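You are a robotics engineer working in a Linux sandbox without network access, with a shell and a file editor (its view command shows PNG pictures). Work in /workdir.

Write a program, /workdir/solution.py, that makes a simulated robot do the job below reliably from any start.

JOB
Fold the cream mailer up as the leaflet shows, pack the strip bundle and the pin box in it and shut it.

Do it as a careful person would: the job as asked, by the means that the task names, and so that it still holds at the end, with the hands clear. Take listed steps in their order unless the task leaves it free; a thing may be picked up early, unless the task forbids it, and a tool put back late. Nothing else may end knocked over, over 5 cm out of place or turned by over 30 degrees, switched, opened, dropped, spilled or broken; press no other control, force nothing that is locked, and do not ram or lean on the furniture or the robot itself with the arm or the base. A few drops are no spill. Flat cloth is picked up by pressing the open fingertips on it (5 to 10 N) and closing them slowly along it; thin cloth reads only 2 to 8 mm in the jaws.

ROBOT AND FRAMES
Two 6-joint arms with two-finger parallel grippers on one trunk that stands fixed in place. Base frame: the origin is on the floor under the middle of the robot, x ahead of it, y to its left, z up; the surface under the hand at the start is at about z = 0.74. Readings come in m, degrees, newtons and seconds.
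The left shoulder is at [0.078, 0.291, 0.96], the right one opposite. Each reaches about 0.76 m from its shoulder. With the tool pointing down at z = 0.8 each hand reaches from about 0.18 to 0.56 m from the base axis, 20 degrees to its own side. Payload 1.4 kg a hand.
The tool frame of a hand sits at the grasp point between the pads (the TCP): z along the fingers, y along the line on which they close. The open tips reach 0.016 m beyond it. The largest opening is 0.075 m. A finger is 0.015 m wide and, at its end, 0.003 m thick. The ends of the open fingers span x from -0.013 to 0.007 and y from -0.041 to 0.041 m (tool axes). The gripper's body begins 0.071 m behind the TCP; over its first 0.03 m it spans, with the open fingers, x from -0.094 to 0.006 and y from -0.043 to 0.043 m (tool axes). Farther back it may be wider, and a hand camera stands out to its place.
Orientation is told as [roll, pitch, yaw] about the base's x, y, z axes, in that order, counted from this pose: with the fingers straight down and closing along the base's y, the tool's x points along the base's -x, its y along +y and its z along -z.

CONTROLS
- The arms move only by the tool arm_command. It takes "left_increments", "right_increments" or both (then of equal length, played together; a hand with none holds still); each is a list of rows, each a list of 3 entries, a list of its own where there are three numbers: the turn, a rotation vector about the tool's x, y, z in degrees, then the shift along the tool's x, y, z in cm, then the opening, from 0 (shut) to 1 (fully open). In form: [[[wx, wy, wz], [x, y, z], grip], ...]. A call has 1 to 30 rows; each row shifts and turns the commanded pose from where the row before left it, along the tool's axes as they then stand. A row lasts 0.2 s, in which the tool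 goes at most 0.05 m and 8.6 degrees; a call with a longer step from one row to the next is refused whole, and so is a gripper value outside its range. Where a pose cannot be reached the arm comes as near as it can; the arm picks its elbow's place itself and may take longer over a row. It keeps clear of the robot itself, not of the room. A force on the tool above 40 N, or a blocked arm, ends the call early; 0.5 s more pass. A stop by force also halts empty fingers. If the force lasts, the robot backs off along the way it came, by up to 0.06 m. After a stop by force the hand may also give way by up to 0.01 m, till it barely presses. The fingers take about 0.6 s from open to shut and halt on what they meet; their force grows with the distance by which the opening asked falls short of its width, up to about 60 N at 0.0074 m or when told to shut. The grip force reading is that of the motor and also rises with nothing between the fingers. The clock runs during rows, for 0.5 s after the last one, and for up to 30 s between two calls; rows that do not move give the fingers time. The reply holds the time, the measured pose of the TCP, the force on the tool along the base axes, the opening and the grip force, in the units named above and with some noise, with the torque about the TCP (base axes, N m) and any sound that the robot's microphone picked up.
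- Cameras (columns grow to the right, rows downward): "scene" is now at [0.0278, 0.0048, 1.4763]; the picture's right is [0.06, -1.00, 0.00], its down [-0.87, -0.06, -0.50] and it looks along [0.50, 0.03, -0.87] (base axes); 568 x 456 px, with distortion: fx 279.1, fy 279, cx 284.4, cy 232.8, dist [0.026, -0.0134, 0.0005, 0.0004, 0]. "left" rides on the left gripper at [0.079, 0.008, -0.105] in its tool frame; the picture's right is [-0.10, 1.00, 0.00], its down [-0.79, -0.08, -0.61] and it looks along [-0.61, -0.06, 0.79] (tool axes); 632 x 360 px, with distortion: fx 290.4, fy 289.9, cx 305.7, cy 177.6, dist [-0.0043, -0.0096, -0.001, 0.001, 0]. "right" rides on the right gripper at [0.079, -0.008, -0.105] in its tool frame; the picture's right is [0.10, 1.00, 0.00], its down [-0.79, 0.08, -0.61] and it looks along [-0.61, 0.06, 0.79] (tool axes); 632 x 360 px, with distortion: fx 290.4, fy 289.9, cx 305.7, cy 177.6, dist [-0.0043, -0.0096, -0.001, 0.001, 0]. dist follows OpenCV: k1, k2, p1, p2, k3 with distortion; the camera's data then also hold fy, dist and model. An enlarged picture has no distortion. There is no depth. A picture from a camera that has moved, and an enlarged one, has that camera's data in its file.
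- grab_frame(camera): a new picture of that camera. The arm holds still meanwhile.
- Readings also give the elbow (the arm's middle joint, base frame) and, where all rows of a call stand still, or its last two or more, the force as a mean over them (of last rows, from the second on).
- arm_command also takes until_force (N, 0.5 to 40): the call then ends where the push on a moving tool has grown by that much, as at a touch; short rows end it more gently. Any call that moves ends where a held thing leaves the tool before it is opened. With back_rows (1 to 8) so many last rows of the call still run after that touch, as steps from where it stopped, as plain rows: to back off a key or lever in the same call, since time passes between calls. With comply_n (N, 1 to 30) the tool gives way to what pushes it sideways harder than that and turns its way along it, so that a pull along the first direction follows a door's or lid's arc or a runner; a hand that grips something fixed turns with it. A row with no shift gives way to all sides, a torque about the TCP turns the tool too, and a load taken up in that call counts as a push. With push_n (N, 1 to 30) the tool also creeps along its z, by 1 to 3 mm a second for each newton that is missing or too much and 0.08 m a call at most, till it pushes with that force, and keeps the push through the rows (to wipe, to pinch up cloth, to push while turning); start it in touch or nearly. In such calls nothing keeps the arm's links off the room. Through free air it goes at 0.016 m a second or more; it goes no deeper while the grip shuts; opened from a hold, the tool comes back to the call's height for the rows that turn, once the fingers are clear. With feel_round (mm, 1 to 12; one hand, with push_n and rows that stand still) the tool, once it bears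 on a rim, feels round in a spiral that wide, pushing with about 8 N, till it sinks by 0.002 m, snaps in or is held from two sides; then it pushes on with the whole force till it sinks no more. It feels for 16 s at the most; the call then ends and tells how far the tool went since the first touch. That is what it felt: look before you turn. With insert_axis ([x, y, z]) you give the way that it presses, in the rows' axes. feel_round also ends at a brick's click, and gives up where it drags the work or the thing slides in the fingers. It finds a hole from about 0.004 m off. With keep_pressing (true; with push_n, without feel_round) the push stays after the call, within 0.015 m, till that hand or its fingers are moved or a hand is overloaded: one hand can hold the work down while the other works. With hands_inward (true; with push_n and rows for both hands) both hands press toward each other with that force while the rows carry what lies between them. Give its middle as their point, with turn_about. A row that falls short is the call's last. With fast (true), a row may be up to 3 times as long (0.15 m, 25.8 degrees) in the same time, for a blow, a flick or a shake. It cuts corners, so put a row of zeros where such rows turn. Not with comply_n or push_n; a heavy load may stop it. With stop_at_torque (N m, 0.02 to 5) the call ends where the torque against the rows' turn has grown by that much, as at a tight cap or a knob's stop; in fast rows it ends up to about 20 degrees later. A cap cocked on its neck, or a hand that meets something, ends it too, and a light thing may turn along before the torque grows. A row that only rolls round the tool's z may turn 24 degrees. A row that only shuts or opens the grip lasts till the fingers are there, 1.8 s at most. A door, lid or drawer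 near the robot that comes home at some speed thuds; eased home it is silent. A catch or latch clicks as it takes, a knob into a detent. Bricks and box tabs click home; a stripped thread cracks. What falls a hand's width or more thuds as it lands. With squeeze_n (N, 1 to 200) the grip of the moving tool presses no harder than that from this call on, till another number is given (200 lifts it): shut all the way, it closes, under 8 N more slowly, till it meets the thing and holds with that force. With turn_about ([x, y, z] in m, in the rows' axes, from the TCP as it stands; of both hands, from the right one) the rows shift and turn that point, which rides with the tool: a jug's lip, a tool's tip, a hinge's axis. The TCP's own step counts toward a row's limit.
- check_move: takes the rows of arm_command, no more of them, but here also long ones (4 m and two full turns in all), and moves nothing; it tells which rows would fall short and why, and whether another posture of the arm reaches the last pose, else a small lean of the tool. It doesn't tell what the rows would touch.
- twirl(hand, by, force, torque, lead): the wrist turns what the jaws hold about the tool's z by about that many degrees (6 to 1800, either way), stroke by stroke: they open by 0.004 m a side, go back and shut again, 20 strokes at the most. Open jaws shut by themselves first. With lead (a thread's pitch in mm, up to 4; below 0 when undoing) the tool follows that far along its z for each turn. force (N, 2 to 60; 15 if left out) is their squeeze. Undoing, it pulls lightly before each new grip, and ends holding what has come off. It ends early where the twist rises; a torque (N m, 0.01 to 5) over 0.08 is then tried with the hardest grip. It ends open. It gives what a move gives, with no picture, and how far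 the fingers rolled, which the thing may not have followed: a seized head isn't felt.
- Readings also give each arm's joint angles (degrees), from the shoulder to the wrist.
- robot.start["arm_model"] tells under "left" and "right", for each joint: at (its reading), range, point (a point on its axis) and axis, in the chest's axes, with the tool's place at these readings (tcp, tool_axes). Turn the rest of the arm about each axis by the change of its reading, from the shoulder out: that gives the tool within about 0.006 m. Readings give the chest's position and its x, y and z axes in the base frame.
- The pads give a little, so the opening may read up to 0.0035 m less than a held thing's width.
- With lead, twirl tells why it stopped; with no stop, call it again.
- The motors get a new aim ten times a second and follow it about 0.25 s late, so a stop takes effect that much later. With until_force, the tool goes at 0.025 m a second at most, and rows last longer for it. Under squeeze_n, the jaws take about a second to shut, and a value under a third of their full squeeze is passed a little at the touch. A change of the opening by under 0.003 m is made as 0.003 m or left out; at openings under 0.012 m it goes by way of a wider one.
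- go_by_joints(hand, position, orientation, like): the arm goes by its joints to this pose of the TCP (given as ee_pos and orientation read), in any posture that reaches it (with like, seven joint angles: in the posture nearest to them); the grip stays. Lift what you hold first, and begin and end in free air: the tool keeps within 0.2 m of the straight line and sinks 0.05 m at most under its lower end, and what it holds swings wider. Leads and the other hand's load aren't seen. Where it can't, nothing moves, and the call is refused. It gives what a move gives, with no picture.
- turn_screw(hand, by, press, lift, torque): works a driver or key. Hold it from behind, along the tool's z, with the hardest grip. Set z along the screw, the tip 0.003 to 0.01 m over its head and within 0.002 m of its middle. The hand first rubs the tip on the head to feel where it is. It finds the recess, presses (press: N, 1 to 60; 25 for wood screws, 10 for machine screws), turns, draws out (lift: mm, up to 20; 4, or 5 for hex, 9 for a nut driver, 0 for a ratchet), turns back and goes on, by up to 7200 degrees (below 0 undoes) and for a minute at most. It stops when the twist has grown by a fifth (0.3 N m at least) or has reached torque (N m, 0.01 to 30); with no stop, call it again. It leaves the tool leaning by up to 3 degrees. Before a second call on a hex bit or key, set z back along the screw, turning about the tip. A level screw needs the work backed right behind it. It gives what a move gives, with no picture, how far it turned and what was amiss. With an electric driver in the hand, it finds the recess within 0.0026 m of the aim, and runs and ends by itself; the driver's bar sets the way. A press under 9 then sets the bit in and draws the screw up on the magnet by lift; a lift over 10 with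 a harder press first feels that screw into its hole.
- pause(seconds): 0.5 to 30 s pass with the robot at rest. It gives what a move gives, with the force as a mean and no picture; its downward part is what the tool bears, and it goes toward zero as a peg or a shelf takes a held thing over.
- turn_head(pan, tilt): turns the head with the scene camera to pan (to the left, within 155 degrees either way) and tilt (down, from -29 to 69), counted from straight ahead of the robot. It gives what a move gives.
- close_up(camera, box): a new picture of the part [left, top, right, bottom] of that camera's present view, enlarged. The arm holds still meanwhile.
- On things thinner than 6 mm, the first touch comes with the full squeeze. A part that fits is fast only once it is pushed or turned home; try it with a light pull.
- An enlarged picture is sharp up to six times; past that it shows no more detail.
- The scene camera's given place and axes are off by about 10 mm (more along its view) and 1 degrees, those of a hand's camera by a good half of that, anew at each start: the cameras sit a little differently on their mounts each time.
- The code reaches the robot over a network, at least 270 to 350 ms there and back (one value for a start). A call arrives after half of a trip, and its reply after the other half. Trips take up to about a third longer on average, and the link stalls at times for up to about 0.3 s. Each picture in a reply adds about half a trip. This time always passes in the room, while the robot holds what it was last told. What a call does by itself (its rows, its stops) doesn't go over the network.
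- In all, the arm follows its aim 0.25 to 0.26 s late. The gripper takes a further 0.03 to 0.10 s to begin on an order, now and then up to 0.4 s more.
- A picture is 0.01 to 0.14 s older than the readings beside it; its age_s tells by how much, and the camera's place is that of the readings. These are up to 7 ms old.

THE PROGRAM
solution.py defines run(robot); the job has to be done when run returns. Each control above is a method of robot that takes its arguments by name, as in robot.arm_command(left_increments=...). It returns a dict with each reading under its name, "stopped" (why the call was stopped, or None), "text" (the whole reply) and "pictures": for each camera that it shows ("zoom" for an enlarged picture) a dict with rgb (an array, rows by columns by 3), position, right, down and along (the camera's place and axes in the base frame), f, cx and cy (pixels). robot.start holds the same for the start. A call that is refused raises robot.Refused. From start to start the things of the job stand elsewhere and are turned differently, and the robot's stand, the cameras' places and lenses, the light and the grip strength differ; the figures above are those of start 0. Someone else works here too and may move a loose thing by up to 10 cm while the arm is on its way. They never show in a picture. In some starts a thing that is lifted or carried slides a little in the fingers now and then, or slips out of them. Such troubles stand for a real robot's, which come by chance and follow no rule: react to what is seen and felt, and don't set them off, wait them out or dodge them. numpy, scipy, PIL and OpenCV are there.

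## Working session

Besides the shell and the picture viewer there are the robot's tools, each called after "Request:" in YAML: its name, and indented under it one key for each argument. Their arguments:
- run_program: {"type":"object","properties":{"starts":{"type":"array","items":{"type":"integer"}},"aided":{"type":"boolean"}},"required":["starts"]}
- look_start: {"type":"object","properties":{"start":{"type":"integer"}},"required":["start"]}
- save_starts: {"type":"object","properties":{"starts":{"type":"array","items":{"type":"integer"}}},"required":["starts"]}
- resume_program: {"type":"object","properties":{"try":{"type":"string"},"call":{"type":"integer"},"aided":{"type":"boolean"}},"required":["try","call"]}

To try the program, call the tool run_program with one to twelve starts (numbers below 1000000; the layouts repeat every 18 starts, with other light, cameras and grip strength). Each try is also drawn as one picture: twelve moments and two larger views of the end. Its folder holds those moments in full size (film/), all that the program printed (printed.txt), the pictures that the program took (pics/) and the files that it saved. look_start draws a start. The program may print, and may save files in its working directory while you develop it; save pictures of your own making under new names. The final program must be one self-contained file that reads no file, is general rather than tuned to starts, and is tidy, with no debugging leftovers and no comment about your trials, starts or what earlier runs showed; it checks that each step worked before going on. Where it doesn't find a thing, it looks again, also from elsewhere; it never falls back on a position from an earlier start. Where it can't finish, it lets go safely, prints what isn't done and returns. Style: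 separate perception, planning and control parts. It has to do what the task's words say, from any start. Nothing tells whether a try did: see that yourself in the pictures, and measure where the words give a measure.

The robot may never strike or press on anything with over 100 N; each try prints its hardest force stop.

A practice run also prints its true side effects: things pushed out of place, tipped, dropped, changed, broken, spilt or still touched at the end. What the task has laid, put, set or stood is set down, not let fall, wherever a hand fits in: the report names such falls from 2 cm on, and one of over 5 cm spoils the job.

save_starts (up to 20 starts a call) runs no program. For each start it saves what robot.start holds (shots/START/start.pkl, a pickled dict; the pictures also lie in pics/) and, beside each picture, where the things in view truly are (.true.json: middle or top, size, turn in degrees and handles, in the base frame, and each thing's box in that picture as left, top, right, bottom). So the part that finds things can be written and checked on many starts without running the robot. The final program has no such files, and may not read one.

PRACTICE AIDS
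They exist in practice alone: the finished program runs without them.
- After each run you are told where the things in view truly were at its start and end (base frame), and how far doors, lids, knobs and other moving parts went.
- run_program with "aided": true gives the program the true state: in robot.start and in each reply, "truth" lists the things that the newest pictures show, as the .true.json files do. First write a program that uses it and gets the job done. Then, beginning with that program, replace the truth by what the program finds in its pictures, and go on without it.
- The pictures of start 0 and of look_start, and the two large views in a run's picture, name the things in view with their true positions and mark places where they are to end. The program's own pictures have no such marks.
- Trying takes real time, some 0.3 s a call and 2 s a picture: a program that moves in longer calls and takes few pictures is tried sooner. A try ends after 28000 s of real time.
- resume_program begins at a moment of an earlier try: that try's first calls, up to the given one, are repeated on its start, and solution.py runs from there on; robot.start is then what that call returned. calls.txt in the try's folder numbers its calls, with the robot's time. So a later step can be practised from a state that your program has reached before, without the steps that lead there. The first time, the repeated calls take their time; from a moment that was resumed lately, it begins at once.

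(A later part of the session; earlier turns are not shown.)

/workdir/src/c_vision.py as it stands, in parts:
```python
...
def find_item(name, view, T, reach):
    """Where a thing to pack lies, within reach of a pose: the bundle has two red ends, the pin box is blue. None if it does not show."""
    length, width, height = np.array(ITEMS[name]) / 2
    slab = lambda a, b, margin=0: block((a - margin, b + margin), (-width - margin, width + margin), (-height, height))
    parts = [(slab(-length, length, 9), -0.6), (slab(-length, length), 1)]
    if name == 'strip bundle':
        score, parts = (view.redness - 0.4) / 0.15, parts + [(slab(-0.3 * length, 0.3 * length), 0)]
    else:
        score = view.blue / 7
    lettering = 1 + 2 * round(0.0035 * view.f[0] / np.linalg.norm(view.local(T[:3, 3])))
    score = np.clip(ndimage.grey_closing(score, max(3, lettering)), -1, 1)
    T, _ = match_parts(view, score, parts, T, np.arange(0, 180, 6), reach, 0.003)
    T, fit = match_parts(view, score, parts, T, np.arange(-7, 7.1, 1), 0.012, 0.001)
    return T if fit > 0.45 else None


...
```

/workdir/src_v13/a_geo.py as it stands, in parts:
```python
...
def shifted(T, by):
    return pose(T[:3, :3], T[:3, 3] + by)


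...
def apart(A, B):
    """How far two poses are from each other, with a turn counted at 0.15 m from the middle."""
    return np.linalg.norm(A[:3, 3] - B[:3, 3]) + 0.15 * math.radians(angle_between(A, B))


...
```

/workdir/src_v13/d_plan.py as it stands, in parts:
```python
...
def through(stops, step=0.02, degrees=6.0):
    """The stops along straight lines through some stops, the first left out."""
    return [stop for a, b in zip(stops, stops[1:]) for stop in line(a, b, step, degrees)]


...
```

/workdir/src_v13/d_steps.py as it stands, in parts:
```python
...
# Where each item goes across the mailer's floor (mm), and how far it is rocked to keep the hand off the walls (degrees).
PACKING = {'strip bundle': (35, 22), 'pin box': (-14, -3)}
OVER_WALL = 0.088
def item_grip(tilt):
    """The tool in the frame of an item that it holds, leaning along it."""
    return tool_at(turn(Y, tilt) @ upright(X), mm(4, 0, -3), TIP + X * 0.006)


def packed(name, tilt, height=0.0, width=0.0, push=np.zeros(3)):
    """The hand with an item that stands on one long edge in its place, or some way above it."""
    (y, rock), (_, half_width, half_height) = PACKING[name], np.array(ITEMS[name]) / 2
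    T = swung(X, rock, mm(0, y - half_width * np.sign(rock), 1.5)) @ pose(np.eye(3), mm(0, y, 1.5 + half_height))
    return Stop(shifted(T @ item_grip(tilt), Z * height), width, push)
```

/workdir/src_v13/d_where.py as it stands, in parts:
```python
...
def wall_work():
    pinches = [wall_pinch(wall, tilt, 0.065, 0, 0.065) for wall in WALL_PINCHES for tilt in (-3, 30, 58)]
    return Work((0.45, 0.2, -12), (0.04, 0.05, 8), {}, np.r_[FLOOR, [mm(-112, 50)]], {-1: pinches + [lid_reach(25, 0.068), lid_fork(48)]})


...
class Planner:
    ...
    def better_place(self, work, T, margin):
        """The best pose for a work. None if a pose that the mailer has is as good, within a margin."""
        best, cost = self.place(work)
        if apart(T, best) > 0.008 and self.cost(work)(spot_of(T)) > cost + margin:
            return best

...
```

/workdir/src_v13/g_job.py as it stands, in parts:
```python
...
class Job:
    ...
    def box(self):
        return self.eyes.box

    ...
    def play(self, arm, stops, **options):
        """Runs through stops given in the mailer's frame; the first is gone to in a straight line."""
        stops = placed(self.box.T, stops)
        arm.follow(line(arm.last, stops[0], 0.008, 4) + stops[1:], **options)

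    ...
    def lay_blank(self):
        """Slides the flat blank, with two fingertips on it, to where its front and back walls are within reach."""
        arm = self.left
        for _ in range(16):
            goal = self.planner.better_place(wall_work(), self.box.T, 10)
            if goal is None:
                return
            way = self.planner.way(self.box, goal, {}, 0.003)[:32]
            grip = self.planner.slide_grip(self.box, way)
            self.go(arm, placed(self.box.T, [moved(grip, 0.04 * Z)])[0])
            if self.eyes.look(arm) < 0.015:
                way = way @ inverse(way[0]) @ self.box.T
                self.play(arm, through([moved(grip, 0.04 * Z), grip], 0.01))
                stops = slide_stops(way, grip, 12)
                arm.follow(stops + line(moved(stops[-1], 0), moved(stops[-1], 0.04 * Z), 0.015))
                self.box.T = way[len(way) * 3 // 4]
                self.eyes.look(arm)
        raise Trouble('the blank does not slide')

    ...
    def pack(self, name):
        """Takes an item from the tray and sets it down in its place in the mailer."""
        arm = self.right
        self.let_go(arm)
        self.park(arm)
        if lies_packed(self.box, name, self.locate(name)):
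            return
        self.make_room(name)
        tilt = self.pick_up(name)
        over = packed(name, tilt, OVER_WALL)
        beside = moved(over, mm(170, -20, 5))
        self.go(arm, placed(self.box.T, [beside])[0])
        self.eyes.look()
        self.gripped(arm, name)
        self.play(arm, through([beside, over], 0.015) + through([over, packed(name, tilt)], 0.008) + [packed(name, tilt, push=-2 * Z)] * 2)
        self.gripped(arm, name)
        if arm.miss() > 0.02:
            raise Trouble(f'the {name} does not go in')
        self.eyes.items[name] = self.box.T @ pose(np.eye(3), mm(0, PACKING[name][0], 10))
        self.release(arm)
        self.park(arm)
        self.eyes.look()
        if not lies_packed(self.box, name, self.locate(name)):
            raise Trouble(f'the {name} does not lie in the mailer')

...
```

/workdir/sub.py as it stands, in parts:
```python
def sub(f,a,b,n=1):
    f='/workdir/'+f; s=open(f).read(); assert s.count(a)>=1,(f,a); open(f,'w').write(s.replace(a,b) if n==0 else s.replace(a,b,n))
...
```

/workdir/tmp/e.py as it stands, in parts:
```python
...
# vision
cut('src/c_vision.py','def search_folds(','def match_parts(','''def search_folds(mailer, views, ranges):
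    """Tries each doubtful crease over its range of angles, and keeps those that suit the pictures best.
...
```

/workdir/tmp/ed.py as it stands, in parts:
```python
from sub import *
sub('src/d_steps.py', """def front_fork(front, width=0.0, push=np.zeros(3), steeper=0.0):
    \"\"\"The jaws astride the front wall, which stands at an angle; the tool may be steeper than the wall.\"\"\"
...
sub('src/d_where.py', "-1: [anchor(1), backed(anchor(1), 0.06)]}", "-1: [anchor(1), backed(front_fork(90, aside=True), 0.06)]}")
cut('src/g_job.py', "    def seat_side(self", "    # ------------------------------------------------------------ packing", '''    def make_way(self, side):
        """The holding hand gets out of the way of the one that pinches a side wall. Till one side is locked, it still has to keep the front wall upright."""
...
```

```bash
cd /workdir; python3 - <<'E'
from sub import *
sub('src/c_vision.py',"return T if fit > 0.45 else None","return T if fit > (0.3 if reach < 0.2 else 0.45) else None")
sub('src/d_steps.py',"'strip bundle': (35, 22), 'pin box': (-14, -3)","'strip bundle': (32, 22), 'pin box': (-18, -6)")
sub('src/d_steps.py','''"""The hand with an item that stands on one long edge in its place, or some way above it."""''','''"""The hand with an item that stands on one long edge in its place, or some way above it and a little to the front."""''')
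sub('src/d_steps.py',"shifted(T @ item_grip(tilt), Z * height), width, push)","shifted(T @ item_grip(tilt), Z * height - Y * min(height / 2, 0.004)), width, push)")
sub('src/g_job.py',"self.play(arm, through([beside, over], 0.015) + through([over, packed(name, tilt)], 0.008) + [packed(name, tilt, push=-2 * Z)] * 2)",
"""down = through([over, packed(name, tilt, 0.008)], 0.008) + [packed(name, tilt, 0.004), packed(name, tilt)]
        self.play(arm, through([beside, over], 0.015) + down + [packed(name, tilt, push=-2 * Z)] * 2)""")
sub('src/g_job.py',"""        arm = self.left
        for _ in range(16):
            goal = self.planner.better_place(wall_work(), self.box.T, 10)
            if goal is None:
                return
""","""        arm, margin = self.left, 10
        for _ in range(16):
            goal = self.planner.better_place(wall_work(), self.box.T, margin)
            if goal is None:
                return
            if apart(goal, self.box.T) < 0.02:
                margin += 20    # the arm's give swallows most of so short a slide
""")
E
./mk.sh s1; python3 tmp/pk3.py; (OMP_NUM_THREADS=1 python3 tmp/dry.py 'range(0,9)' '[0]' > tmp/d1.txt 2>&1 & OMP_NUM_THREADS=1 python3 tmp/dry.py 'range(9,18)' '[0]' > tmp/d2.txt 2>&1; wait); cut -c1-200 tmp/d1.txt tmp/d2.txt | head -60
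```

```text
built
strip bundle 0 f  -3 b   6 l  61 sp -55 | f  10 b  33 l  66 sp -56 | f  27 b  44 l  69 sp -60 | f  33 b  46 l  78 sp -65
strip bundle 34 f   5 b  12 l  41 sp  63 | f  10 b  17 l  47 sp  67 | f  11 b  18 l  55 sp  70 | f  12 b  19 l  70 sp  67
pin box 0 f  -1 b  18 l  36 sp -89 | f   5 b  41 l  41 sp -90 | f   2 b  60 l  43 sp -94 | f  12 b  62 l  51 sp -100
pin box 34 f   3 b  12 l  -3 sp  44 | f   6 b  17 l   3 sp  44 | f  17 b  18 l  19 sp  39 | f  18 b  19 l  40 sp  32
0 0 ok calls 162 t 684 | gap -4 fold_flap/play/[0.54 0.4  0.82 0.02]32 | spare 3 lay_blank
1 0 ok calls 161 t 681 | gap 8 fold_back/play/stand | spare 7 fold_back
2 0 ok calls 166 t 694 | gap 6 approach/go/stand | spare 9 shut_lid
3 0 ok calls 152 t 632 | gap 20 fold_flap/play/[0.55 0.46 0.88 0.04]52 | spare 7 fold_tuck
4 0 ok calls 165 t 700 | gap -10 lay_blank/[ 0.34 -0.02  0.77  0.01]22 | spare 3 fold_ears/fold_flap
5 0 ok calls 152 t 629 | gap -28 fold_back/play/[0.36 0.05 0.76 0.02]42 | spare -4 roll_side/shovel
6 0 ok calls 168 t 711 | gap -11 fold_flap/play/[0.59 0.39 0.82 0.02]30 | spare 7 shut_lid
7 0 ok calls 157 t 657 | gap 1 lay_blank/stand | spare 7 fold_tuck
8 0 ok calls 159 t 672 | gap -30 fold_back/play/[0.32 0.03 0.76 0.02]42 | spare 3 fold_ears/fold_flap
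9 0 ok calls 152 t 633 | gap 7 approach/go/stand | spare 8 shut_lid
10 0 ok calls 156 t 645 | gap 3 fold_back/play/stand | spare 7 shut_lid
11 0 ok calls 151 t 625 | gap 13 stand_back/go/[ 0.44 -0.06  0.8   0.02]49 | spare 6 shut_lid
12 0 ok calls 162 t 664 | gap -16 fold_back/play/[0.35 0.   0.77 0.02]38 | spare 6 roll_side/shovel
13 0 ok calls 156 t 643 | gap -13 fold_flap/play/[0.52 0.41 0.88 0.04]52 | spare 10 shut_lid
14 0 ok calls 162 t 671 | gap -9 fold_flap/play/[0.55 0.46 0.88 0.04]52 | spare 4 roll_side/shovel
15 0 ok calls 172 t 735 | gap -11 lay_blank/[ 0.3  -0.07  0.77  0.01]22 | spare 7 shut_lid
16 0 ok calls 155 t 641 | gap -5 fold_back/play/[0.34 0.03 0.78 0.02]34 | spare 2 roll_side/shovel
17 0 ok calls 158 t 651 | gap -48 fold_back/play/[0.32 0.02 0.76 0.02]42 | spare -5 roll_side/shovel
```

```bash
cd /workdir; sed -i "s/'pin box': (-18, -6)/'pin box': (-18, -5)/" src/d_steps.py; ./mk.sh s1
```

```text
built
```

Request:
run_program:
  starts: [54,55,58,62,64,65,66,69,63,70]
  aided: true

```text
start 54: the program ran to its end; ended at 755 s after 275 calls; force stops 0; side effects: none; picture: runs/087_start54/film.png
truly, at the start (base frame, m): cream mailer middle [0.307, 0.161, 0.741], turned -86.0 degrees; strip bundle middle [0.25, -0.2, 0.756], turned 88.0 degrees; cream mailer inside top [0.311, 0.161, 0.743], turned -86.0 degrees; pin box middle [0.34, -0.203, 0.756], turned 81.0 degrees; cream mailer back wall middle [0.393, 0.167, 0.741], turned to -0.0 degrees (shut 90.0, open 0.0); cream mailer left back ear middle [0.384, 0.281, 0.741], turned to 0.0 degrees (shut 90.0, open 0.0); cream mailer lid middle [0.477, 0.172, 0.741], turned to -0.0 degrees (shut 90.0, open 0.0); cream mailer left outer wall middle [0.299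, 0.284, 0.741], turned to -0.0 degrees (shut 90.0, open 0.0); cream mailer right back ear middle [0.399, 0.052, 0.741], turned to 0.0 degrees (shut 90.0, open 0.0); cream mailer front wall middle [0.221, 0.156, 0.741], turned to 0.0 degrees (shut 90.0, open 0.0); cream mailer right outer wall middle [0.315, 0.038, 0.741], turned to -0.0 degrees (shut 90.0, open 0.0); cream mailer left wall top middle [0.297, 0.317, 0.741], turned to 0.0 degrees (shut 90.0, open 0.0); cream mailer left lid wing middle [0.471, 0.276, 0.741], turned to 0.0 degrees (shut 90.0, open 0.0); cream mailer right lid wing middle [0.484, 0.069, 0.741], turned to 0.0 degrees (shut 90.0, open 0.0); cream mailer left front ear middle [0.215, 0.27, 0.741], turned to -0.0 degrees (shut 90.0, open 0.0); cream mailer right wall top middle [0.317, 0.006, 0.741], turned to 0.0 degrees (shut 90.0, open 0.0)
truly, at the end (base frame, m): cream mailer middle [0.389, 0.205, 0.741], turned -83.0 degrees; strip bundle middle [0.25, -0.2, 0.756], turned 88.0 degrees; cream mailer inside top [0.393, 0.205, 0.743], turned -83.0 degrees; pin box middle [0.34, -0.203, 0.756], turned 81.0 degrees; cream mailer left front ear middle [0.303, 0.31, 0.765], turned to 0.1 degrees (shut 90.0, open 0.0); cream mailer left inner wall middle [0.365, 0.391, 0.743], turned to 0.9 degrees (shut 90.0, open 0.0); cream mailer left lid wing middle [0.445, 0.316, 0.856], turned to -0.2 degrees (shut 90.0, open 0.0); cream mailer left wall top middle [0.369, 0.359, 0.742], turned to 0.8 degrees (shut 90.0, open 0.0); cream mailer left outer wall middle [0.373, 0.327, 0.742], turned to 0.3 degrees (shut 90.0, open 0.0); cream mailer left back ear middle [0.439, 0.326, 0.769], turned to -12.3 degrees (shut 90.0, open 0.0); cream mailer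 tuck flap middle [0.466, 0.214, 0.935], turned to 0.6 degrees (shut 90.0, open 0.0); cream mailer front wall middle [0.316, 0.196, 0.766], turned to 56.0 degrees (shut 90.0, open 0.0); black order tray middle [0.295, -0.204, 0.745], turned 85.0 degrees; cream mailer lid middle [0.457, 0.213, 0.855], turned to 0.1 degrees (shut 90.0, open 0.0); cream mailer back wall middle [0.448, 0.212, 0.771], turned to 83.6 degrees (shut 90.0, open 0.0)
truly, parts that move: cream mailer back wall turns from 90 (shut) to 0 (open) degrees: -0 at the start, -0.1 to 148.7 on the way, 83.6 at the end; cream mailer left back ear turns from 90 (shut) to 0 (open) degrees: 0 at the start, -29.3 to 12.9 on the way, -12.3 at the end; cream mailer lid turns from 90 (shut) to 0 (open) degrees: -0 at the start, -0.6 to 14.6 on the way, 0.1 at the end; cream mailer left outer wall turns from 90 (shut) to 0 (open) degrees: -0 at the start, -0 to 2.6 on the way, 0.3 at the end; cream mailer right back ear turns from 90 (shut) to 0 (open) degrees: 0 at the start, -13.1 to 155.9 on the way, 91.7 at the end; cream mailer front wall turns from 90 (shut) to 0 (open) degrees: 0 at the start, 0 to 99.6 on the way, 56 at the end; cream mailer right outer wall turns from 90 (shut) to 0 (open) degrees: -0 at the start, -0 to 90.4 on the way, 51.5 at the end; cream mailer left wall top turns from 90 (shut) to 0 (open) degrees: 0 at the start, 0 to 3.3 on the way, 0.8 at the end

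start 55: the program ran to its end; ended at 797 s after 312 calls; force stops 0; side effects: none; picture: runs/087_start55/film.png
truly, at the start (base frame, m): cream mailer middle [0.453, 0.213, 0.741], turned -110.0 degrees; strip bundle middle [0.465, -0.154, 0.756], turned -77.0 degrees; cream mailer inside top [0.457, 0.212, 0.743], turned -110.0 degrees; pin box middle [0.377, -0.175, 0.756], turned -84.0 degrees; cream mailer front wall middle [0.373, 0.243, 0.741], turned to 0.0 degrees (shut 90.0, open 0.0); cream mailer right front ear middle [0.334, 0.135, 0.741], turned to -0.0 degrees (shut 90.0, open 0.0); cream mailer left front ear middle [0.414, 0.351, 0.741], turned to -0.0 degrees (shut 90.0, open 0.0); cream mailer right outer wall middle [0.41, 0.098, 0.741], turned to -0.0 degrees (shut 90.0, open 0.0); cream mailer left outer wall middle [0.496, 0.329, 0.741], turned to -0.0 degrees (shut 90.0, open 0.0); cream mailer right wall top middle [0.399, 0.067, 0.741], turned to 0.0 degrees (shut 90.0, open 0.0); cream mailer back wall middle [0.534, 0.183, 0.741], turned to -0.0 degrees (shut 90.0, open 0.0); cream mailer left wall top middle [0.507, 0.36, 0.741], turned to 0.0 degrees (shut 90.0, open 0.0); cream mailer right inner wall middle [0.387, 0.037, 0.741], turned to 0.0 degrees (shut 90.0, open 0.0); cream mailer right back ear middle [0.492, 0.076, 0.741], turned to 0.0 degrees (shut 90.0, open 0.0); cream mailer left inner wall middle [0.519, 0.39, 0.741], turned to 0.0 degrees (shut 90.0, open 0.0); cream mailer left back ear middle [0.572, 0.292, 0.741], turned to 0.0 degrees (shut 90.0, open 0.0)
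truly, at the end (base frame, m): cream mailer middle [0.392, 0.191, 0.741], turned -91.0 degrees; pin box middle [0.378, 0.191, 0.751], turned -91.0 degrees; cream mailer left wall top middle [0.393, 0.281, 0.801], turned to 80.2 degrees (shut 90.0, open 0.0); cream mailer left outer wall middle [0.393, 0.285, 0.771], turned to 89.6 degrees (shut 90.0, open 0.0); cream mailer left inner wall middle [0.393, 0.277, 0.773], turned to 99.0 degrees (shut 90.0, open 0.0); cream mailer left lid wing middle [0.393, 0.273, 0.777], turned to 89.0 degrees (shut 90.0, open 0.0); cream mailer front wall middle [0.335, 0.192, 0.771], turned to 89.1 degrees (shut 90.0, open 0.0); cream mailer tuck flap middle [0.338, 0.192, 0.77], turned to 88.4 degrees (shut 90.0, open 0.0); cream mailer lid middle [0.392, 0.191, 0.798], turned to 91.1 degrees (shut 90.0, open 0.0)
truly, parts that move: cream mailer front wall turns from 90 (shut) to 0 (open) degrees: 0 at the start, 0 to 90.3 on the way, 89.1 at the end; cream mailer right front ear turns from 90 (shut) to 0 (open) degrees: -0 at the start, -0 to 164.8 on the way, 89.5 at the end; cream mailer left front ear turns from 90 (shut) to 0 (open) degrees: -0 at the start, -0 to 168.2 on the way, 89.5 at the end; cream mailer right outer wall turns from 90 (shut) to 0 (open) degrees: -0 at the start, -0 to 90.4 on the way, 89.6 at the end; cream mailer left outer wall turns from 90 (shut) to 0 (open) degrees: -0 at the start, -0 to 90.4 on the way, 89.6 at the end; cream mailer right wall top turns from 90 (shut) to 0 (open) degrees: 0 at the start, -0.1 to 97.5 on the way, 80.3 at the end; cream mailer back wall turns from 90 (shut) to 0 (open) degrees: -0 at the start, -0.1 to 148.9 on the way, 91.3 at the end; cream mailer left wall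 top turns from 90 (shut) to 0 (open) degrees: 0 at the start, -0.4 to 98.1 on the way, 80.2 at the end

start 58: the program ran to its end; ended at 714 s after 308 calls; force stops 0; side effects: kit pins was dropped, not set down; picture: runs/087_start58/film.png
truly, at the start (base frame, m): cream mailer middle [0.327, 0.281, 0.741], turned -105.0 degrees; strip bundle middle [0.379, -0.071, 0.756], turned -15.0 degrees; cream mailer inside top [0.331, 0.28, 0.743], turned -105.0 degrees; pin box middle [0.356, -0.158, 0.756], turned -22.0 degrees; cream mailer front wall middle [0.245, 0.304, 0.741], turned to 0.0 degrees (shut 90.0, open 0.0); cream mailer right outer wall middle [0.295, 0.163, 0.741], turned to -0.0 degrees (shut 90.0, open 0.0); cream mailer right front ear middle [0.215, 0.193, 0.741], turned to -0.0 degrees (shut 90.0, open 0.0); cream mailer back wall middle [0.41, 0.258, 0.741], turned to -0.0 degrees (shut 90.0, open 0.0); cream mailer right wall top middle [0.286, 0.131, 0.741], turned to 0.0 degrees (shut 90.0, open 0.0); cream mailer right back ear middle [0.378, 0.148, 0.741], turned to 0.0 degrees (shut 90.0, open 0.0); cream mailer left outer wall middle [0.36, 0.4, 0.741], turned to -0.0 degrees (shut 90.0, open 0.0); cream mailer left front ear middle [0.276, 0.415, 0.741], turned to -0.0 degrees (shut 90.0, open 0.0); cream mailer right inner wall middle [0.277, 0.1, 0.741], turned to 0.0 degrees (shut 90.0, open 0.0); cream mailer left back ear middle [0.44, 0.369, 0.741], turned to 0.0 degrees (shut 90.0, open 0.0); cream mailer left wall top middle [0.369, 0.432, 0.741], turned to 0.0 degrees (shut 90.0, open 0.0); cream mailer lid middle [0.492, 0.236, 0.741], turned to -0.0 degrees (shut 90.0, open 0.0)
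truly, at the end (base frame, m): cream mailer middle [0.308, 0.096, 0.741], turned -142.0 degrees; strip bundle middle [0.334, 0.074, 0.751], turned 38.0 degrees; cream mailer inside top [0.311, 0.093, 0.743], turned -142.0 degrees; pin box middle [0.22, -0.034, 0.748], turned -141.0 degrees; cream mailer left front ear middle [0.36, 0.177, 0.77], turned to 89.5 degrees (shut 90.0, open 0.0); cream mailer front wall middle [0.273, 0.141, 0.771], turned to 89.4 degrees (shut 90.0, open 0.0); cream mailer left wall top middle [0.379, 0.152, 0.801], turned to 80.0 degrees (shut 90.0, open 0.0)
truly, parts that move: cream mailer front wall turns from 90 (shut) to 0 (open) degrees: 0 at the start, 0 to 102 on the way, 89.4 at the end; cream mailer right outer wall turns from 90 (shut) to 0 (open) degrees: -0 at the start, -0 to 90.4 on the way, 89.6 at the end; cream mailer right front ear turns from 90 (shut) to 0 (open) degrees: -0 at the start, -0 to 167.4 on the way, 89.5 at the end; cream mailer back wall turns from 90 (shut) to 0 (open) degrees: -0 at the start, -0.1 to 148.6 on the way, 89.3 at the end; cream mailer right wall top turns from 90 (shut) to 0 (open) degrees: 0 at the start, -0.1 to 80.3 on the way, 79.3 at the end; cream mailer right back ear turns from 90 (shut) to 0 (open) degrees: 0 at the start, -13.1 to 154.7 on the way, 89.5 at the end; cream mailer left outer wall turns from 90 (shut) to 0 (open) degrees: -0 at the start, -0 to 90.4 on the way, 89.6 at the end; cream mailer left front ear turns from 90 (shut) to 0 (open) degrees: -0 at the start, -0 to 163.8 on the way, 89.5 at the end

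start 62: the program ran to its end; ended at 798 s after 319 calls; force stops 0; side effects: none; picture: runs/087_start62/film.png
truly, at the start (base frame, m): cream mailer middle [0.345, 0.287, 0.741], turned -81.0 degrees; strip bundle middle [0.272, -0.118, 0.756], turned 134.0 degrees; cream mailer inside top [0.349, 0.288, 0.743], turned -81.0 degrees; pin box middle [0.337, -0.055, 0.756], turned 127.0 degrees; black order tray middle [0.306, -0.088, 0.745], turned 131.0 degrees; cream mailer front wall middle [0.26, 0.274, 0.741], turned to 0.0 degrees (shut 90.0, open 0.0); cream mailer left front ear middle [0.244, 0.388, 0.741], turned to -0.0 degrees (shut 90.0, open 0.0); cream mailer right inner wall middle [0.374, 0.101, 0.741], turned to 0.0 degrees (shut 90.0, open 0.0); cream mailer left outer wall middle [0.326, 0.409, 0.741], turned to -0.0 degrees (shut 90.0, open 0.0); cream mailer right front ear middle [0.279, 0.161, 0.741], turned to -0.0 degrees (shut 90.0, open 0.0); cream mailer right wall top middle [0.369, 0.133, 0.741], turned to 0.0 degrees (shut 90.0, open 0.0); cream mailer left wall top middle [0.321, 0.441, 0.741], turned to 0.0 degrees (shut 90.0, open 0.0); cream mailer right outer wall middle [0.364, 0.166, 0.741], turned to -0.0 degrees (shut 90.0, open 0.0); cream mailer back wall middle [0.43, 0.301, 0.741], turned to -0.0 degrees (shut 90.0, open 0.0); cream mailer left inner wall middle [0.316, 0.473, 0.741], turned to 0.0 degrees (shut 90.0, open 0.0); cream mailer left back ear middle [0.411, 0.414, 0.741], turned to 0.0 degrees (shut 90.0, open 0.0)
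truly, at the end (base frame, m): cream mailer middle [0.398, 0.194, 0.741], turned -97.0 degrees; pin box middle [0.381, 0.198, 0.751], turned 83.0 degrees; cream mailer left wall top middle [0.409, 0.283, 0.801], turned to 80.1 degrees (shut 90.0, open 0.0); cream mailer left outer wall middle [0.41, 0.287, 0.771], turned to 89.6 degrees (shut 90.0, open 0.0); cream mailer left inner wall middle [0.409, 0.28, 0.773], turned to 99.1 degrees (shut 90.0, open 0.0); cream mailer left lid wing middle [0.409, 0.276, 0.777], turned to 89.0 degrees (shut 90.0, open 0.0); cream mailer front wall middle [0.341, 0.201, 0.771], turned to 89.1 degrees (shut 90.0, open 0.0); cream mailer tuck flap middle [0.344, 0.201, 0.77], turned to 88.5 degrees (shut 90.0, open 0.0); cream mailer lid middle [0.398, 0.194, 0.798], turned to 91.1 degrees (shut 90.0, open 0.0)
truly, parts that move: cream mailer front wall turns from 90 (shut) to 0 (open) degrees: 0 at the start, 0 to 97.4 on the way, 89.1 at the end; cream mailer left front ear turns from 90 (shut) to 0 (open) degrees: -0 at the start, -0 to 165.7 on the way, 89.5 at the end; cream mailer right inner wall turns from 90 (shut) to 0 (open) degrees: 0 at the start, 0 to 112 on the way, 98.8 at the end; cream mailer left outer wall turns from 90 (shut) to 0 (open) degrees: -0 at the start, -0 to 90.4 on the way, 89.6 at the end; cream mailer right front ear turns from 90 (shut) to 0 (open) degrees: -0 at the start, -0 to 162.9 on the way, 89.5 at the end; cream mailer right wall top turns from 90 (shut) to 0 (open) degrees: 0 at the start, -0.1 to 97.7 on the way, 80.4 at the end; cream mailer left wall top turns from 90 (shut) to 0 (open) degrees: 0 at the start, 0 to 98.3 on the way, 80.1 at the end; cream mailer right outer wall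 turns from 90 (shut) to 0 (open) degrees: -0 at the start, -0 to 90.4 on the way, 89.6 at the end

start 64: the program ran to its end; ended at 818 s after 316 calls; force stops 0; side effects: none; picture: runs/087_start64/film.png
truly, at the start (base frame, m): cream mailer middle [0.317, 0.181, 0.741], turned -25.0 degrees; strip bundle middle [0.265, -0.171, 0.756], turned 105.0 degrees; cream mailer inside top [0.319, 0.184, 0.743], turned -25.0 degrees; pin box middle [0.352, -0.147, 0.756], turned 98.0 degrees; cream mailer back wall middle [0.354, 0.259, 0.741], turned to -0.0 degrees (shut 90.0, open 0.0); cream mailer front wall middle [0.281, 0.103, 0.741], turned to 0.0 degrees (shut 90.0, open 0.0); cream mailer right outer wall middle [0.428, 0.128, 0.741], turned to -0.0 degrees (shut 90.0, open 0.0); cream mailer right back ear middle [0.457, 0.208, 0.741], turned to 0.0 degrees (shut 90.0, open 0.0); cream mailer left back ear middle [0.249, 0.306, 0.741], turned to 0.0 degrees (shut 90.0, open 0.0); cream mailer left outer wall middle [0.206, 0.233, 0.741], turned to -0.0 degrees (shut 90.0, open 0.0); cream mailer lid middle [0.39, 0.335, 0.741], turned to -0.0 degrees (shut 90.0, open 0.0); cream mailer right wall top middle [0.458, 0.114, 0.741], turned to 0.0 degrees (shut 90.0, open 0.0); cream mailer right front ear middle [0.385, 0.055, 0.741], turned to -0.0 degrees (shut 90.0, open 0.0); cream mailer left front ear middle [0.177, 0.153, 0.741], turned to -0.0 degrees (shut 90.0, open 0.0); cream mailer right lid wing middle [0.484, 0.291, 0.741], turned to 0.0 degrees (shut 90.0, open 0.0); cream mailer left lid wing middle [0.296, 0.38, 0.741], turned to 0.0 degrees (shut 90.0, open 0.0)
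truly, at the end (base frame, m): cream mailer middle [0.392, 0.183, 0.741], turned -94.0 degrees; pin box middle [0.372, 0.188, 0.751], turned 86.0 degrees; cream mailer left wall top middle [0.398, 0.273, 0.801], turned to 79.6 degrees (shut 90.0, open 0.0); cream mailer left outer wall middle [0.399, 0.276, 0.771], turned to 89.6 degrees (shut 90.0, open 0.0); cream mailer left inner wall middle [0.398, 0.269, 0.773], turned to 99.6 degrees (shut 90.0, open 0.0); cream mailer left lid wing middle [0.398, 0.264, 0.777], turned to 90.6 degrees (shut 90.0, open 0.0); cream mailer front wall middle [0.336, 0.186, 0.771], turned to 89.1 degrees (shut 90.0, open 0.0); cream mailer tuck flap middle [0.339, 0.186, 0.77], turned to 88.5 degrees (shut 90.0, open 0.0); cream mailer lid middle [0.393, 0.183, 0.798], turned to 91.1 degrees (shut 90.0, open 0.0); black order tray middle [0.309, -0.161, 0.745], turned 102.0 degrees
truly, parts that move: cream mailer back wall turns from 90 (shut) to 0 (open) degrees: -0 at the start, -0.1 to 148.7 on the way, 91.3 at the end; cream mailer front wall turns from 90 (shut) to 0 (open) degrees: 0 at the start, 0 to 99.4 on the way, 89.1 at the end; cream mailer right outer wall turns from 90 (shut) to 0 (open) degrees: -0 at the start, -0 to 90.4 on the way, 89.6 at the end; cream mailer right back ear turns from 90 (shut) to 0 (open) degrees: 0 at the start, -13.2 to 146 on the way, 89.5 at the end; cream mailer left back ear turns from 90 (shut) to 0 (open) degrees: 0 at the start, -29.3 to 162.6 on the way, 89.5 at the end; cream mailer left outer wall turns from 90 (shut) to 0 (open) degrees: -0 at the start, -0 to 90.5 on the way, 89.6 at the end; cream mailer lid turns from 90 (shut) to 0 (open) degrees: -0 at the start, -10.4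 to 91.1 on the way, 91.1 at the end; cream mailer right wall top turns from 90 (shut) to 0 (open) degrees: 0 at the start, 0 to 91.8 on the way, 79 at the end

start 65: the program ran to its end; ended at 761 s after 279 calls; force stops 0; side effects: none; picture: runs/087_start65/film.png
truly, at the start (base frame, m): cream mailer middle [0.47, 0.144, 0.741], turned -21.0 degrees; strip bundle middle [0.501, -0.158, 0.756], turned -35.0 degrees; cream mailer inside top [0.472, 0.148, 0.743], turned -21.0 degrees; pin box middle [0.449, -0.232, 0.756], turned -42.0 degrees; cream mailer left front ear middle [0.333, 0.107, 0.741], turned to -0.0 degrees (shut 90.0, open 0.0); cream mailer left wall top middle [0.325, 0.2, 0.741], turned to -0.0 degrees (shut 90.0, open 0.0); cream mailer left outer wall middle [0.356, 0.189, 0.741], turned to -0.0 degrees (shut 90.0, open 0.0); cream mailer left inner wall middle [0.295, 0.212, 0.741], turned to -0.0 degrees (shut 90.0, open 0.0); cream mailer front wall middle [0.439, 0.064, 0.741], turned to 0.0 degrees (shut 90.0, open 0.0); cream mailer left back ear middle [0.394, 0.265, 0.741], turned to 0.0 degrees (shut 90.0, open 0.0); cream mailer back wall middle [0.501, 0.225, 0.741], turned to -0.0 degrees (shut 90.0, open 0.0); cream mailer left lid wing middle [0.435, 0.341, 0.741], turned to 0.0 degrees (shut 90.0, open 0.0); cream mailer right front ear middle [0.547, 0.024, 0.741], turned to -0.0 degrees (shut 90.0, open 0.0); cream mailer right outer wall middle [0.585, 0.1, 0.741], turned to -0.0 degrees (shut 90.0, open 0.0); cream mailer lid middle [0.532, 0.303, 0.741], turned to -0.0 degrees (shut 90.0, open 0.0); cream mailer right back ear middle [0.608, 0.182, 0.741], turned to 0.0 degrees (shut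 90.0, open 0.0)
truly, at the end (base frame, m): cream mailer middle [0.381, 0.201, 0.741], turned -90.0 degrees; pin box middle [0.366, 0.202, 0.751], turned 89.0 degrees; cream mailer left wall top middle [0.382, 0.291, 0.801], turned to 79.3 degrees (shut 90.0, open 0.0); cream mailer left outer wall middle [0.382, 0.294, 0.771], turned to 89.6 degrees (shut 90.0, open 0.0); cream mailer left inner wall middle [0.382, 0.287, 0.773], turned to 99.9 degrees (shut 90.0, open 0.0); cream mailer left lid wing middle [0.382, 0.282, 0.777], turned to 90.2 degrees (shut 90.0, open 0.0); cream mailer front wall middle [0.324, 0.201, 0.771], turned to 89.1 degrees (shut 90.0, open 0.0); cream mailer tuck flap middle [0.327, 0.201, 0.77], turned to 88.5 degrees (shut 90.0, open 0.0); cream mailer lid middle [0.381, 0.201, 0.798], turned to 91.1 degrees (shut 90.0, open 0.0); cream mailer back wall middle [0.437, 0.2, 0.771], turned to 91.3 degrees (shut 90.0, open 0.0)
truly, parts that move: cream mailer left front ear turns from 90 (shut) to 0 (open) degrees: -0 at the start, -0 to 167.2 on the way, 89.5 at the end; cream mailer left wall top turns from 90 (shut) to 0 (open) degrees: -0 at the start, -0 to 98.5 on the way, 79.3 at the end; cream mailer left outer wall turns from 90 (shut) to 0 (open) degrees: -0 at the start, -0 to 90.4 on the way, 89.6 at the end; cream mailer left inner wall turns from 90 (shut) to 0 (open) degrees: -0 at the start, -0.1 to 109.6 on the way, 99.9 at the end; cream mailer front wall turns from 90 (shut) to 0 (open) degrees: 0 at the start, 0 to 98.5 on the way, 89.1 at the end; cream mailer left back ear turns from 90 (shut) to 0 (open) degrees: 0 at the start, -29.6 to 167.5 on the way, 89.5 at the end; cream mailer back wall turns from 90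 (shut) to 0 (open) degrees: -0 at the start, -0 to 148.8 on the way, 91.3 at the end; cream mailer left lid wing turns from 90 (shut) to 0 (open) degrees: 0 at the start, 0 to 153.5 on the way, 90.2 at the end

start 66: the program ran to its end; ended at 787 s after 301 calls; force stops 0; side effects: none; picture: runs/087_start66/film.png
truly, at the start (base frame, m): cream mailer middle [0.396, 0.21, 0.741], turned 9.0 degrees; strip bundle middle [0.318, -0.092, 0.756], turned 101.0 degrees; cream mailer inside top [0.396, 0.214, 0.743], turned 9.0 degrees; pin box middle [0.406, -0.074, 0.756], turned 94.0 degrees; cream mailer left outer wall middle [0.275, 0.191, 0.741], turned to -0.0 degrees (shut 90.0, open 0.0); cream mailer left back ear middle [0.27, 0.276, 0.741], turned to 0.0 degrees (shut 90.0, open 0.0); cream mailer back wall middle [0.383, 0.295, 0.741], turned to -0.0 degrees (shut 90.0, open 0.0); cream mailer left wall top middle [0.242, 0.186, 0.741], turned to 0.0 degrees (shut 90.0, open 0.0); cream mailer left inner wall middle [0.21, 0.181, 0.741], turned to 0.0 degrees (shut 90.0, open 0.0); cream mailer left front ear middle [0.296, 0.108, 0.741], turned to -0.0 degrees (shut 90.0, open 0.0); cream mailer front wall middle [0.41, 0.125, 0.741], turned to 0.0 degrees (shut 90.0, open 0.0); cream mailer left lid wing middle [0.267, 0.363, 0.741], turned to 0.0 degrees (shut 90.0, open 0.0); cream mailer lid middle [0.37, 0.378, 0.741], turned to -0.0 degrees (shut 90.0, open 0.0); black order tray middle [0.362, -0.085, 0.745], turned 98.0 degrees; cream mailer right back ear middle [0.496, 0.311, 0.741], turned to 0.0 degrees (shut 90.0, open 0.0); cream mailer right outer wall middle [0.518, 0.229, 0.741], turned to -0.0 degrees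 (shut 90.0, open 0.0)
truly, at the end (base frame, m): cream mailer middle [0.427, 0.192, 0.741], turned -99.0 degrees; pin box middle [0.408, 0.191, 0.751], turned 82.0 degrees; cream mailer left wall top middle [0.441, 0.281, 0.801], turned to 79.4 degrees (shut 90.0, open 0.0); cream mailer left outer wall middle [0.441, 0.284, 0.771], turned to 89.6 degrees (shut 90.0, open 0.0); cream mailer left inner wall middle [0.44, 0.277, 0.773], turned to 99.7 degrees (shut 90.0, open 0.0); cream mailer left lid wing middle [0.44, 0.273, 0.777], turned to 89.3 degrees (shut 90.0, open 0.0); cream mailer front wall middle [0.37, 0.201, 0.771], turned to 89.1 degrees (shut 90.0, open 0.0); cream mailer tuck flap middle [0.373, 0.2, 0.77], turned to 88.5 degrees (shut 90.0, open 0.0); cream mailer lid middle [0.427, 0.191, 0.798], turned to 91.1 degrees (shut 90.0, open 0.0)
truly, parts that move: cream mailer left outer wall turns from 90 (shut) to 0 (open) degrees: -0 at the start, -0.1 to 90.4 on the way, 89.6 at the end; cream mailer left back ear turns from 90 (shut) to 0 (open) degrees: 0 at the start, -28.5 to 162.7 on the way, 89.5 at the end; cream mailer back wall turns from 90 (shut) to 0 (open) degrees: -0 at the start, -0 to 148.5 on the way, 91.3 at the end; cream mailer left wall top turns from 90 (shut) to 0 (open) degrees: 0 at the start, 0 to 98.2 on the way, 79.4 at the end; cream mailer left inner wall turns from 90 (shut) to 0 (open) degrees: 0 at the start, 0 to 109.5 on the way, 99.7 at the end; cream mailer left front ear turns from 90 (shut) to 0 (open) degrees: -0 at the start, -0 to 167.1 on the way, 89.5 at the end; cream mailer front wall turns from 90 (shut) to 0 (open) degrees: 0 at the start, 0 to 100 on the way, 89.1 at the end; cream mailer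 left lid wing turns from 90 (shut) to 0 (open) degrees: 0 at the start, 0 to 152.5 on the way, 89.3 at the end

start 69: the program ran to its end; ended at 854 s after 331 calls; force stops 0; side effects: none; picture: runs/087_start69/film.png
truly, at the start (base frame, m): cream mailer middle [0.331, 0.17, 0.741], turned -126.0 degrees; strip bundle middle [0.324, -0.154, 0.756], turned -35.0 degrees; cream mailer inside top [0.334, 0.168, 0.743], turned -126.0 degrees; pin box middle [0.273, -0.229, 0.756], turned -42.0 degrees; cream mailer back wall middle [0.4, 0.119, 0.741], turned to -0.0 degrees (shut 90.0, open 0.0); cream mailer front wall middle [0.261, 0.221, 0.741], turned to 0.0 degrees (shut 90.0, open 0.0); cream mailer left outer wall middle [0.403, 0.269, 0.741], turned to -0.0 degrees (shut 90.0, open 0.0); cream mailer left back ear middle [0.467, 0.213, 0.741], turned to 0.0 degrees (shut 90.0, open 0.0); cream mailer left front ear middle [0.33, 0.313, 0.741], turned to -0.0 degrees (shut 90.0, open 0.0); cream mailer left wall top middle [0.422, 0.296, 0.741], turned to 0.0 degrees (shut 90.0, open 0.0); cream mailer right outer wall middle [0.258, 0.071, 0.741], turned to -0.0 degrees (shut 90.0, open 0.0); cream mailer right back ear middle [0.331, 0.027, 0.741], turned to 0.0 degrees (shut 90.0, open 0.0); cream mailer lid middle [0.468, 0.07, 0.741], turned to -0.0 degrees (shut 90.0, open 0.0); cream mailer left inner wall middle [0.441, 0.322, 0.741], turned to 0.0 degrees (shut 90.0, open 0.0); cream mailer right front ear middle [0.194, 0.127, 0.741], turned to -0.0 degrees (shut 90.0, open 0.0); cream mailer right wall top middle [0.239, 0.044, 0.741], turned to 0.0 degrees (shut 90.0, open 0.0)
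truly, at the end (base frame, m): cream mailer middle [0.395, 0.198, 0.741], turned -92.0 degrees; pin box middle [0.378, 0.201, 0.751], turned 88.0 degrees; cream mailer left wall top middle [0.399, 0.288, 0.801], turned to 80.3 degrees (shut 90.0, open 0.0); cream mailer left outer wall middle [0.399, 0.291, 0.771], turned to 89.6 degrees (shut 90.0, open 0.0); cream mailer left inner wall middle [0.398, 0.284, 0.773], turned to 98.9 degrees (shut 90.0, open 0.0); cream mailer left lid wing middle [0.399, 0.279, 0.777], turned to 91.7 degrees (shut 90.0, open 0.0); cream mailer front wall middle [0.338, 0.201, 0.771], turned to 89.1 degrees (shut 90.0, open 0.0); cream mailer tuck flap middle [0.341, 0.2, 0.77], turned to 88.5 degrees (shut 90.0, open 0.0); black order tray middle [0.296, -0.19, 0.745], turned -38.0 degrees; cream mailer lid middle [0.395, 0.198, 0.798], turned to 91.1 degrees (shut 90.0, open 0.0)
truly, parts that move: cream mailer back wall turns from 90 (shut) to 0 (open) degrees: -0 at the start, -0 to 148.3 on the way, 91.3 at the end; cream mailer front wall turns from 90 (shut) to 0 (open) degrees: 0 at the start, 0 to 102 on the way, 89.1 at the end; cream mailer left outer wall turns from 90 (shut) to 0 (open) degrees: -0 at the start, -0 to 90.4 on the way, 89.6 at the end; cream mailer left back ear turns from 90 (shut) to 0 (open) degrees: 0 at the start, -28.1 to 164 on the way, 89.5 at the end; cream mailer left front ear turns from 90 (shut) to 0 (open) degrees: -0 at the start, -0 to 163.3 on the way, 89.5 at the end; cream mailer left wall top turns from 90 (shut) to 0 (open) degrees: 0 at the start, -0.2 to 98.3 on the way, 80.3 at the end; cream mailer right outer wall turns from 90 (shut) to 0 (open) degrees: -0 at the start, -0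 to 90.4 on the way, 89.7 at the end; cream mailer right back ear turns from 90 (shut) to 0 (open) degrees: 0 at the start, -12.4 to 163.3 on the way, 89.5 at the end

start 63: the program ran to its end; ended at 751 s after 283 calls; force stops 0; side effects: none; picture: runs/087_start63/film.png
truly, at the start (base frame, m): cream mailer middle [0.446, 0.044, 0.741], turned -14.0 degrees; strip bundle middle [0.518, -0.251, 0.756], turned -41.0 degrees; cream mailer inside top [0.447, 0.048, 0.743], turned -14.0 degrees; pin box middle [0.459, -0.319, 0.756], turned -48.0 degrees; cream mailer left lid wing middle [0.387, 0.235, 0.741], turned to 0.0 degrees (shut 90.0, open 0.0); cream mailer tuck flap middle [0.507, 0.288, 0.741], turned to -0.0 degrees (shut 90.0, open 0.0); cream mailer left back ear middle [0.355, 0.154, 0.741], turned to 0.0 degrees (shut 90.0, open 0.0); cream mailer lid middle [0.487, 0.209, 0.741], turned to -0.0 degrees (shut 90.0, open 0.0); cream mailer left inner wall middle [0.263, 0.09, 0.741], turned to 0.0 degrees (shut 90.0, open 0.0); black order tray middle [0.487, -0.283, 0.745], turned -44.0 degrees; cream mailer left wall top middle [0.295, 0.082, 0.741], turned to 0.0 degrees (shut 90.0, open 0.0); cream mailer back wall middle [0.467, 0.128, 0.741], turned to -0.0 degrees (shut 90.0, open 0.0); cream mailer left outer wall middle [0.327, 0.074, 0.741], turned to -0.0 degrees (shut 90.0, open 0.0)
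truly, at the end (base frame, m): cream mailer middle [0.393, 0.186, 0.741], turned -96.0 degrees; pin box middle [0.376, 0.181, 0.751], turned 84.0 degrees; cream mailer left wall top middle [0.403, 0.276, 0.801], turned to 80.4 degrees (shut 90.0, open 0.0); cream mailer left outer wall middle [0.403, 0.279, 0.771], turned to 89.6 degrees (shut 90.0, open 0.0); cream mailer left inner wall middle [0.402, 0.272, 0.773], turned to 98.8 degrees (shut 90.0, open 0.0); cream mailer left lid wing middle [0.402, 0.267, 0.777], turned to 93.2 degrees (shut 90.0, open 0.0); cream mailer front wall middle [0.336, 0.192, 0.771], turned to 89.1 degrees (shut 90.0, open 0.0); cream mailer tuck flap middle [0.339, 0.192, 0.77], turned to 88.5 degrees (shut 90.0, open 0.0); cream mailer lid middle [0.393, 0.186, 0.798], turned to 91.1 degrees (shut 90.0, open 0.0); black order tray middle [0.487, -0.283, 0.745], turned -44.0 degrees
truly, parts that move: cream mailer left lid wing turns from 90 (shut) to 0 (open) degrees: 0 at the start, 0 to 158.8 on the way, 93.2 at the end; cream mailer tuck flap turns from 90 (shut) to 0 (open) degrees: -0 at the start, -0.9 to 130.6 on the way, 88.5 at the end; cream mailer left back ear turns from 90 (shut) to 0 (open) degrees: 0 at the start, -29.1 to 160.5 on the way, 89.5 at the end; cream mailer lid turns from 90 (shut) to 0 (open) degrees: -0 at the start, -11.3 to 91.1 on the way, 91.1 at the end; cream mailer left inner wall turns from 90 (shut) to 0 (open) degrees: 0 at the start, 0 to 105.6 on the way, 98.8 at the end; cream mailer left wall top turns from 90 (shut) to 0 (open) degrees: 0 at the start, 0 to 98.9 on the way, 80.4 at the end; cream mailer back wall turns from 90 (shut) to 0 (open) degrees: -0 at the start, -0.1 to 148.8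 on the way, 91.3 at the end; cream mailer left outer wall turns from 90 (shut) to 0 (open) degrees: -0 at the start, -0 to 90.4 on the way, 89.6 at the end

start 70: the program ran to its end; ended at 808 s after 326 calls; force stops 0; side effects: none; picture: runs/087_start70/film.png
truly, at the start (base frame, m): cream mailer middle [0.365, 0.235, 0.741], turned -33.0 degrees; strip bundle middle [0.405, -0.117, 0.756], turned -153.0 degrees; cream mailer inside top [0.367, 0.239, 0.743], turned -33.0 degrees; pin box middle [0.364, -0.036, 0.756], turned -160.0 degrees; cream mailer front wall middle [0.318, 0.164, 0.741], turned to 0.0 degrees (shut 90.0, open 0.0); cream mailer left outer wall middle [0.262, 0.303, 0.741], turned to -0.0 degrees (shut 90.0, open 0.0); cream mailer left front ear middle [0.222, 0.228, 0.741], turned to -0.0 degrees (shut 90.0, open 0.0); cream mailer back wall middle [0.412, 0.307, 0.741], turned to -0.0 degrees (shut 90.0, open 0.0); cream mailer left wall top middle [0.235, 0.321, 0.741], turned to 0.0 degrees (shut 90.0, open 0.0); cream mailer left back ear middle [0.316, 0.369, 0.741], turned to 0.0 degrees (shut 90.0, open 0.0); cream mailer right front ear middle [0.414, 0.102, 0.741], turned to -0.0 degrees (shut 90.0, open 0.0); cream mailer right outer wall middle [0.468, 0.168, 0.741], turned to -0.0 degrees (shut 90.0, open 0.0); cream mailer left inner wall middle [0.208, 0.339, 0.741], turned to 0.0 degrees (shut 90.0, open 0.0); cream mailer right back ear middle [0.507, 0.243, 0.741], turned to 0.0 degrees (shut 90.0, open 0.0); cream mailer right wall top middle [0.495, 0.15, 0.741], turned to 0.0 degrees (shut 90.0, open 0.0); cream mailer lid middle [0.459, 0.378, 0.741], turned to -0.0 degrees (shut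 90.0, open 0.0)
truly, at the end (base frame, m): cream mailer middle [0.395, 0.19, 0.741], turned -95.0 degrees; pin box middle [0.379, 0.199, 0.751], turned -96.0 degrees; cream mailer left wall top middle [0.403, 0.279, 0.801], turned to 81.3 degrees (shut 90.0, open 0.0); cream mailer left outer wall middle [0.404, 0.283, 0.771], turned to 89.6 degrees (shut 90.0, open 0.0); cream mailer left inner wall middle [0.403, 0.276, 0.773], turned to 98.0 degrees (shut 90.0, open 0.0); cream mailer left lid wing middle [0.403, 0.27, 0.777], turned to 93.6 degrees (shut 90.0, open 0.0); cream mailer front wall middle [0.338, 0.195, 0.771], turned to 89.1 degrees (shut 90.0, open 0.0); cream mailer tuck flap middle [0.341, 0.195, 0.77], turned to 88.5 degrees (shut 90.0, open 0.0); cream mailer lid middle [0.395, 0.189, 0.798], turned to 91.1 degrees (shut 90.0, open 0.0)
truly, parts that move: cream mailer front wall turns from 90 (shut) to 0 (open) degrees: 0 at the start, 0 to 98.5 on the way, 89.1 at the end; cream mailer left outer wall turns from 90 (shut) to 0 (open) degrees: -0 at the start, -0.1 to 90.4 on the way, 89.6 at the end; cream mailer left front ear turns from 90 (shut) to 0 (open) degrees: -0 at the start, -0 to 168 on the way, 89.5 at the end; cream mailer back wall turns from 90 (shut) to 0 (open) degrees: -0 at the start, -0.1 to 148.8 on the way, 91.3 at the end; cream mailer left wall top turns from 90 (shut) to 0 (open) degrees: 0 at the start, 0 to 98.6 on the way, 81.3 at the end; cream mailer left back ear turns from 90 (shut) to 0 (open) degrees: 0 at the start, -29.8 to 158.8 on the way, 89.5 at the end; cream mailer right front ear turns from 90 (shut) to 0 (open) degrees: -0 at the start, -0 to 166.7 on the way, 89.5 at the end; cream mailer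 right outer wall turns from 90 (shut) to 0 (open) degrees: -0 at the start, -0 to 90.4 on the way, 89.6 at the end
```

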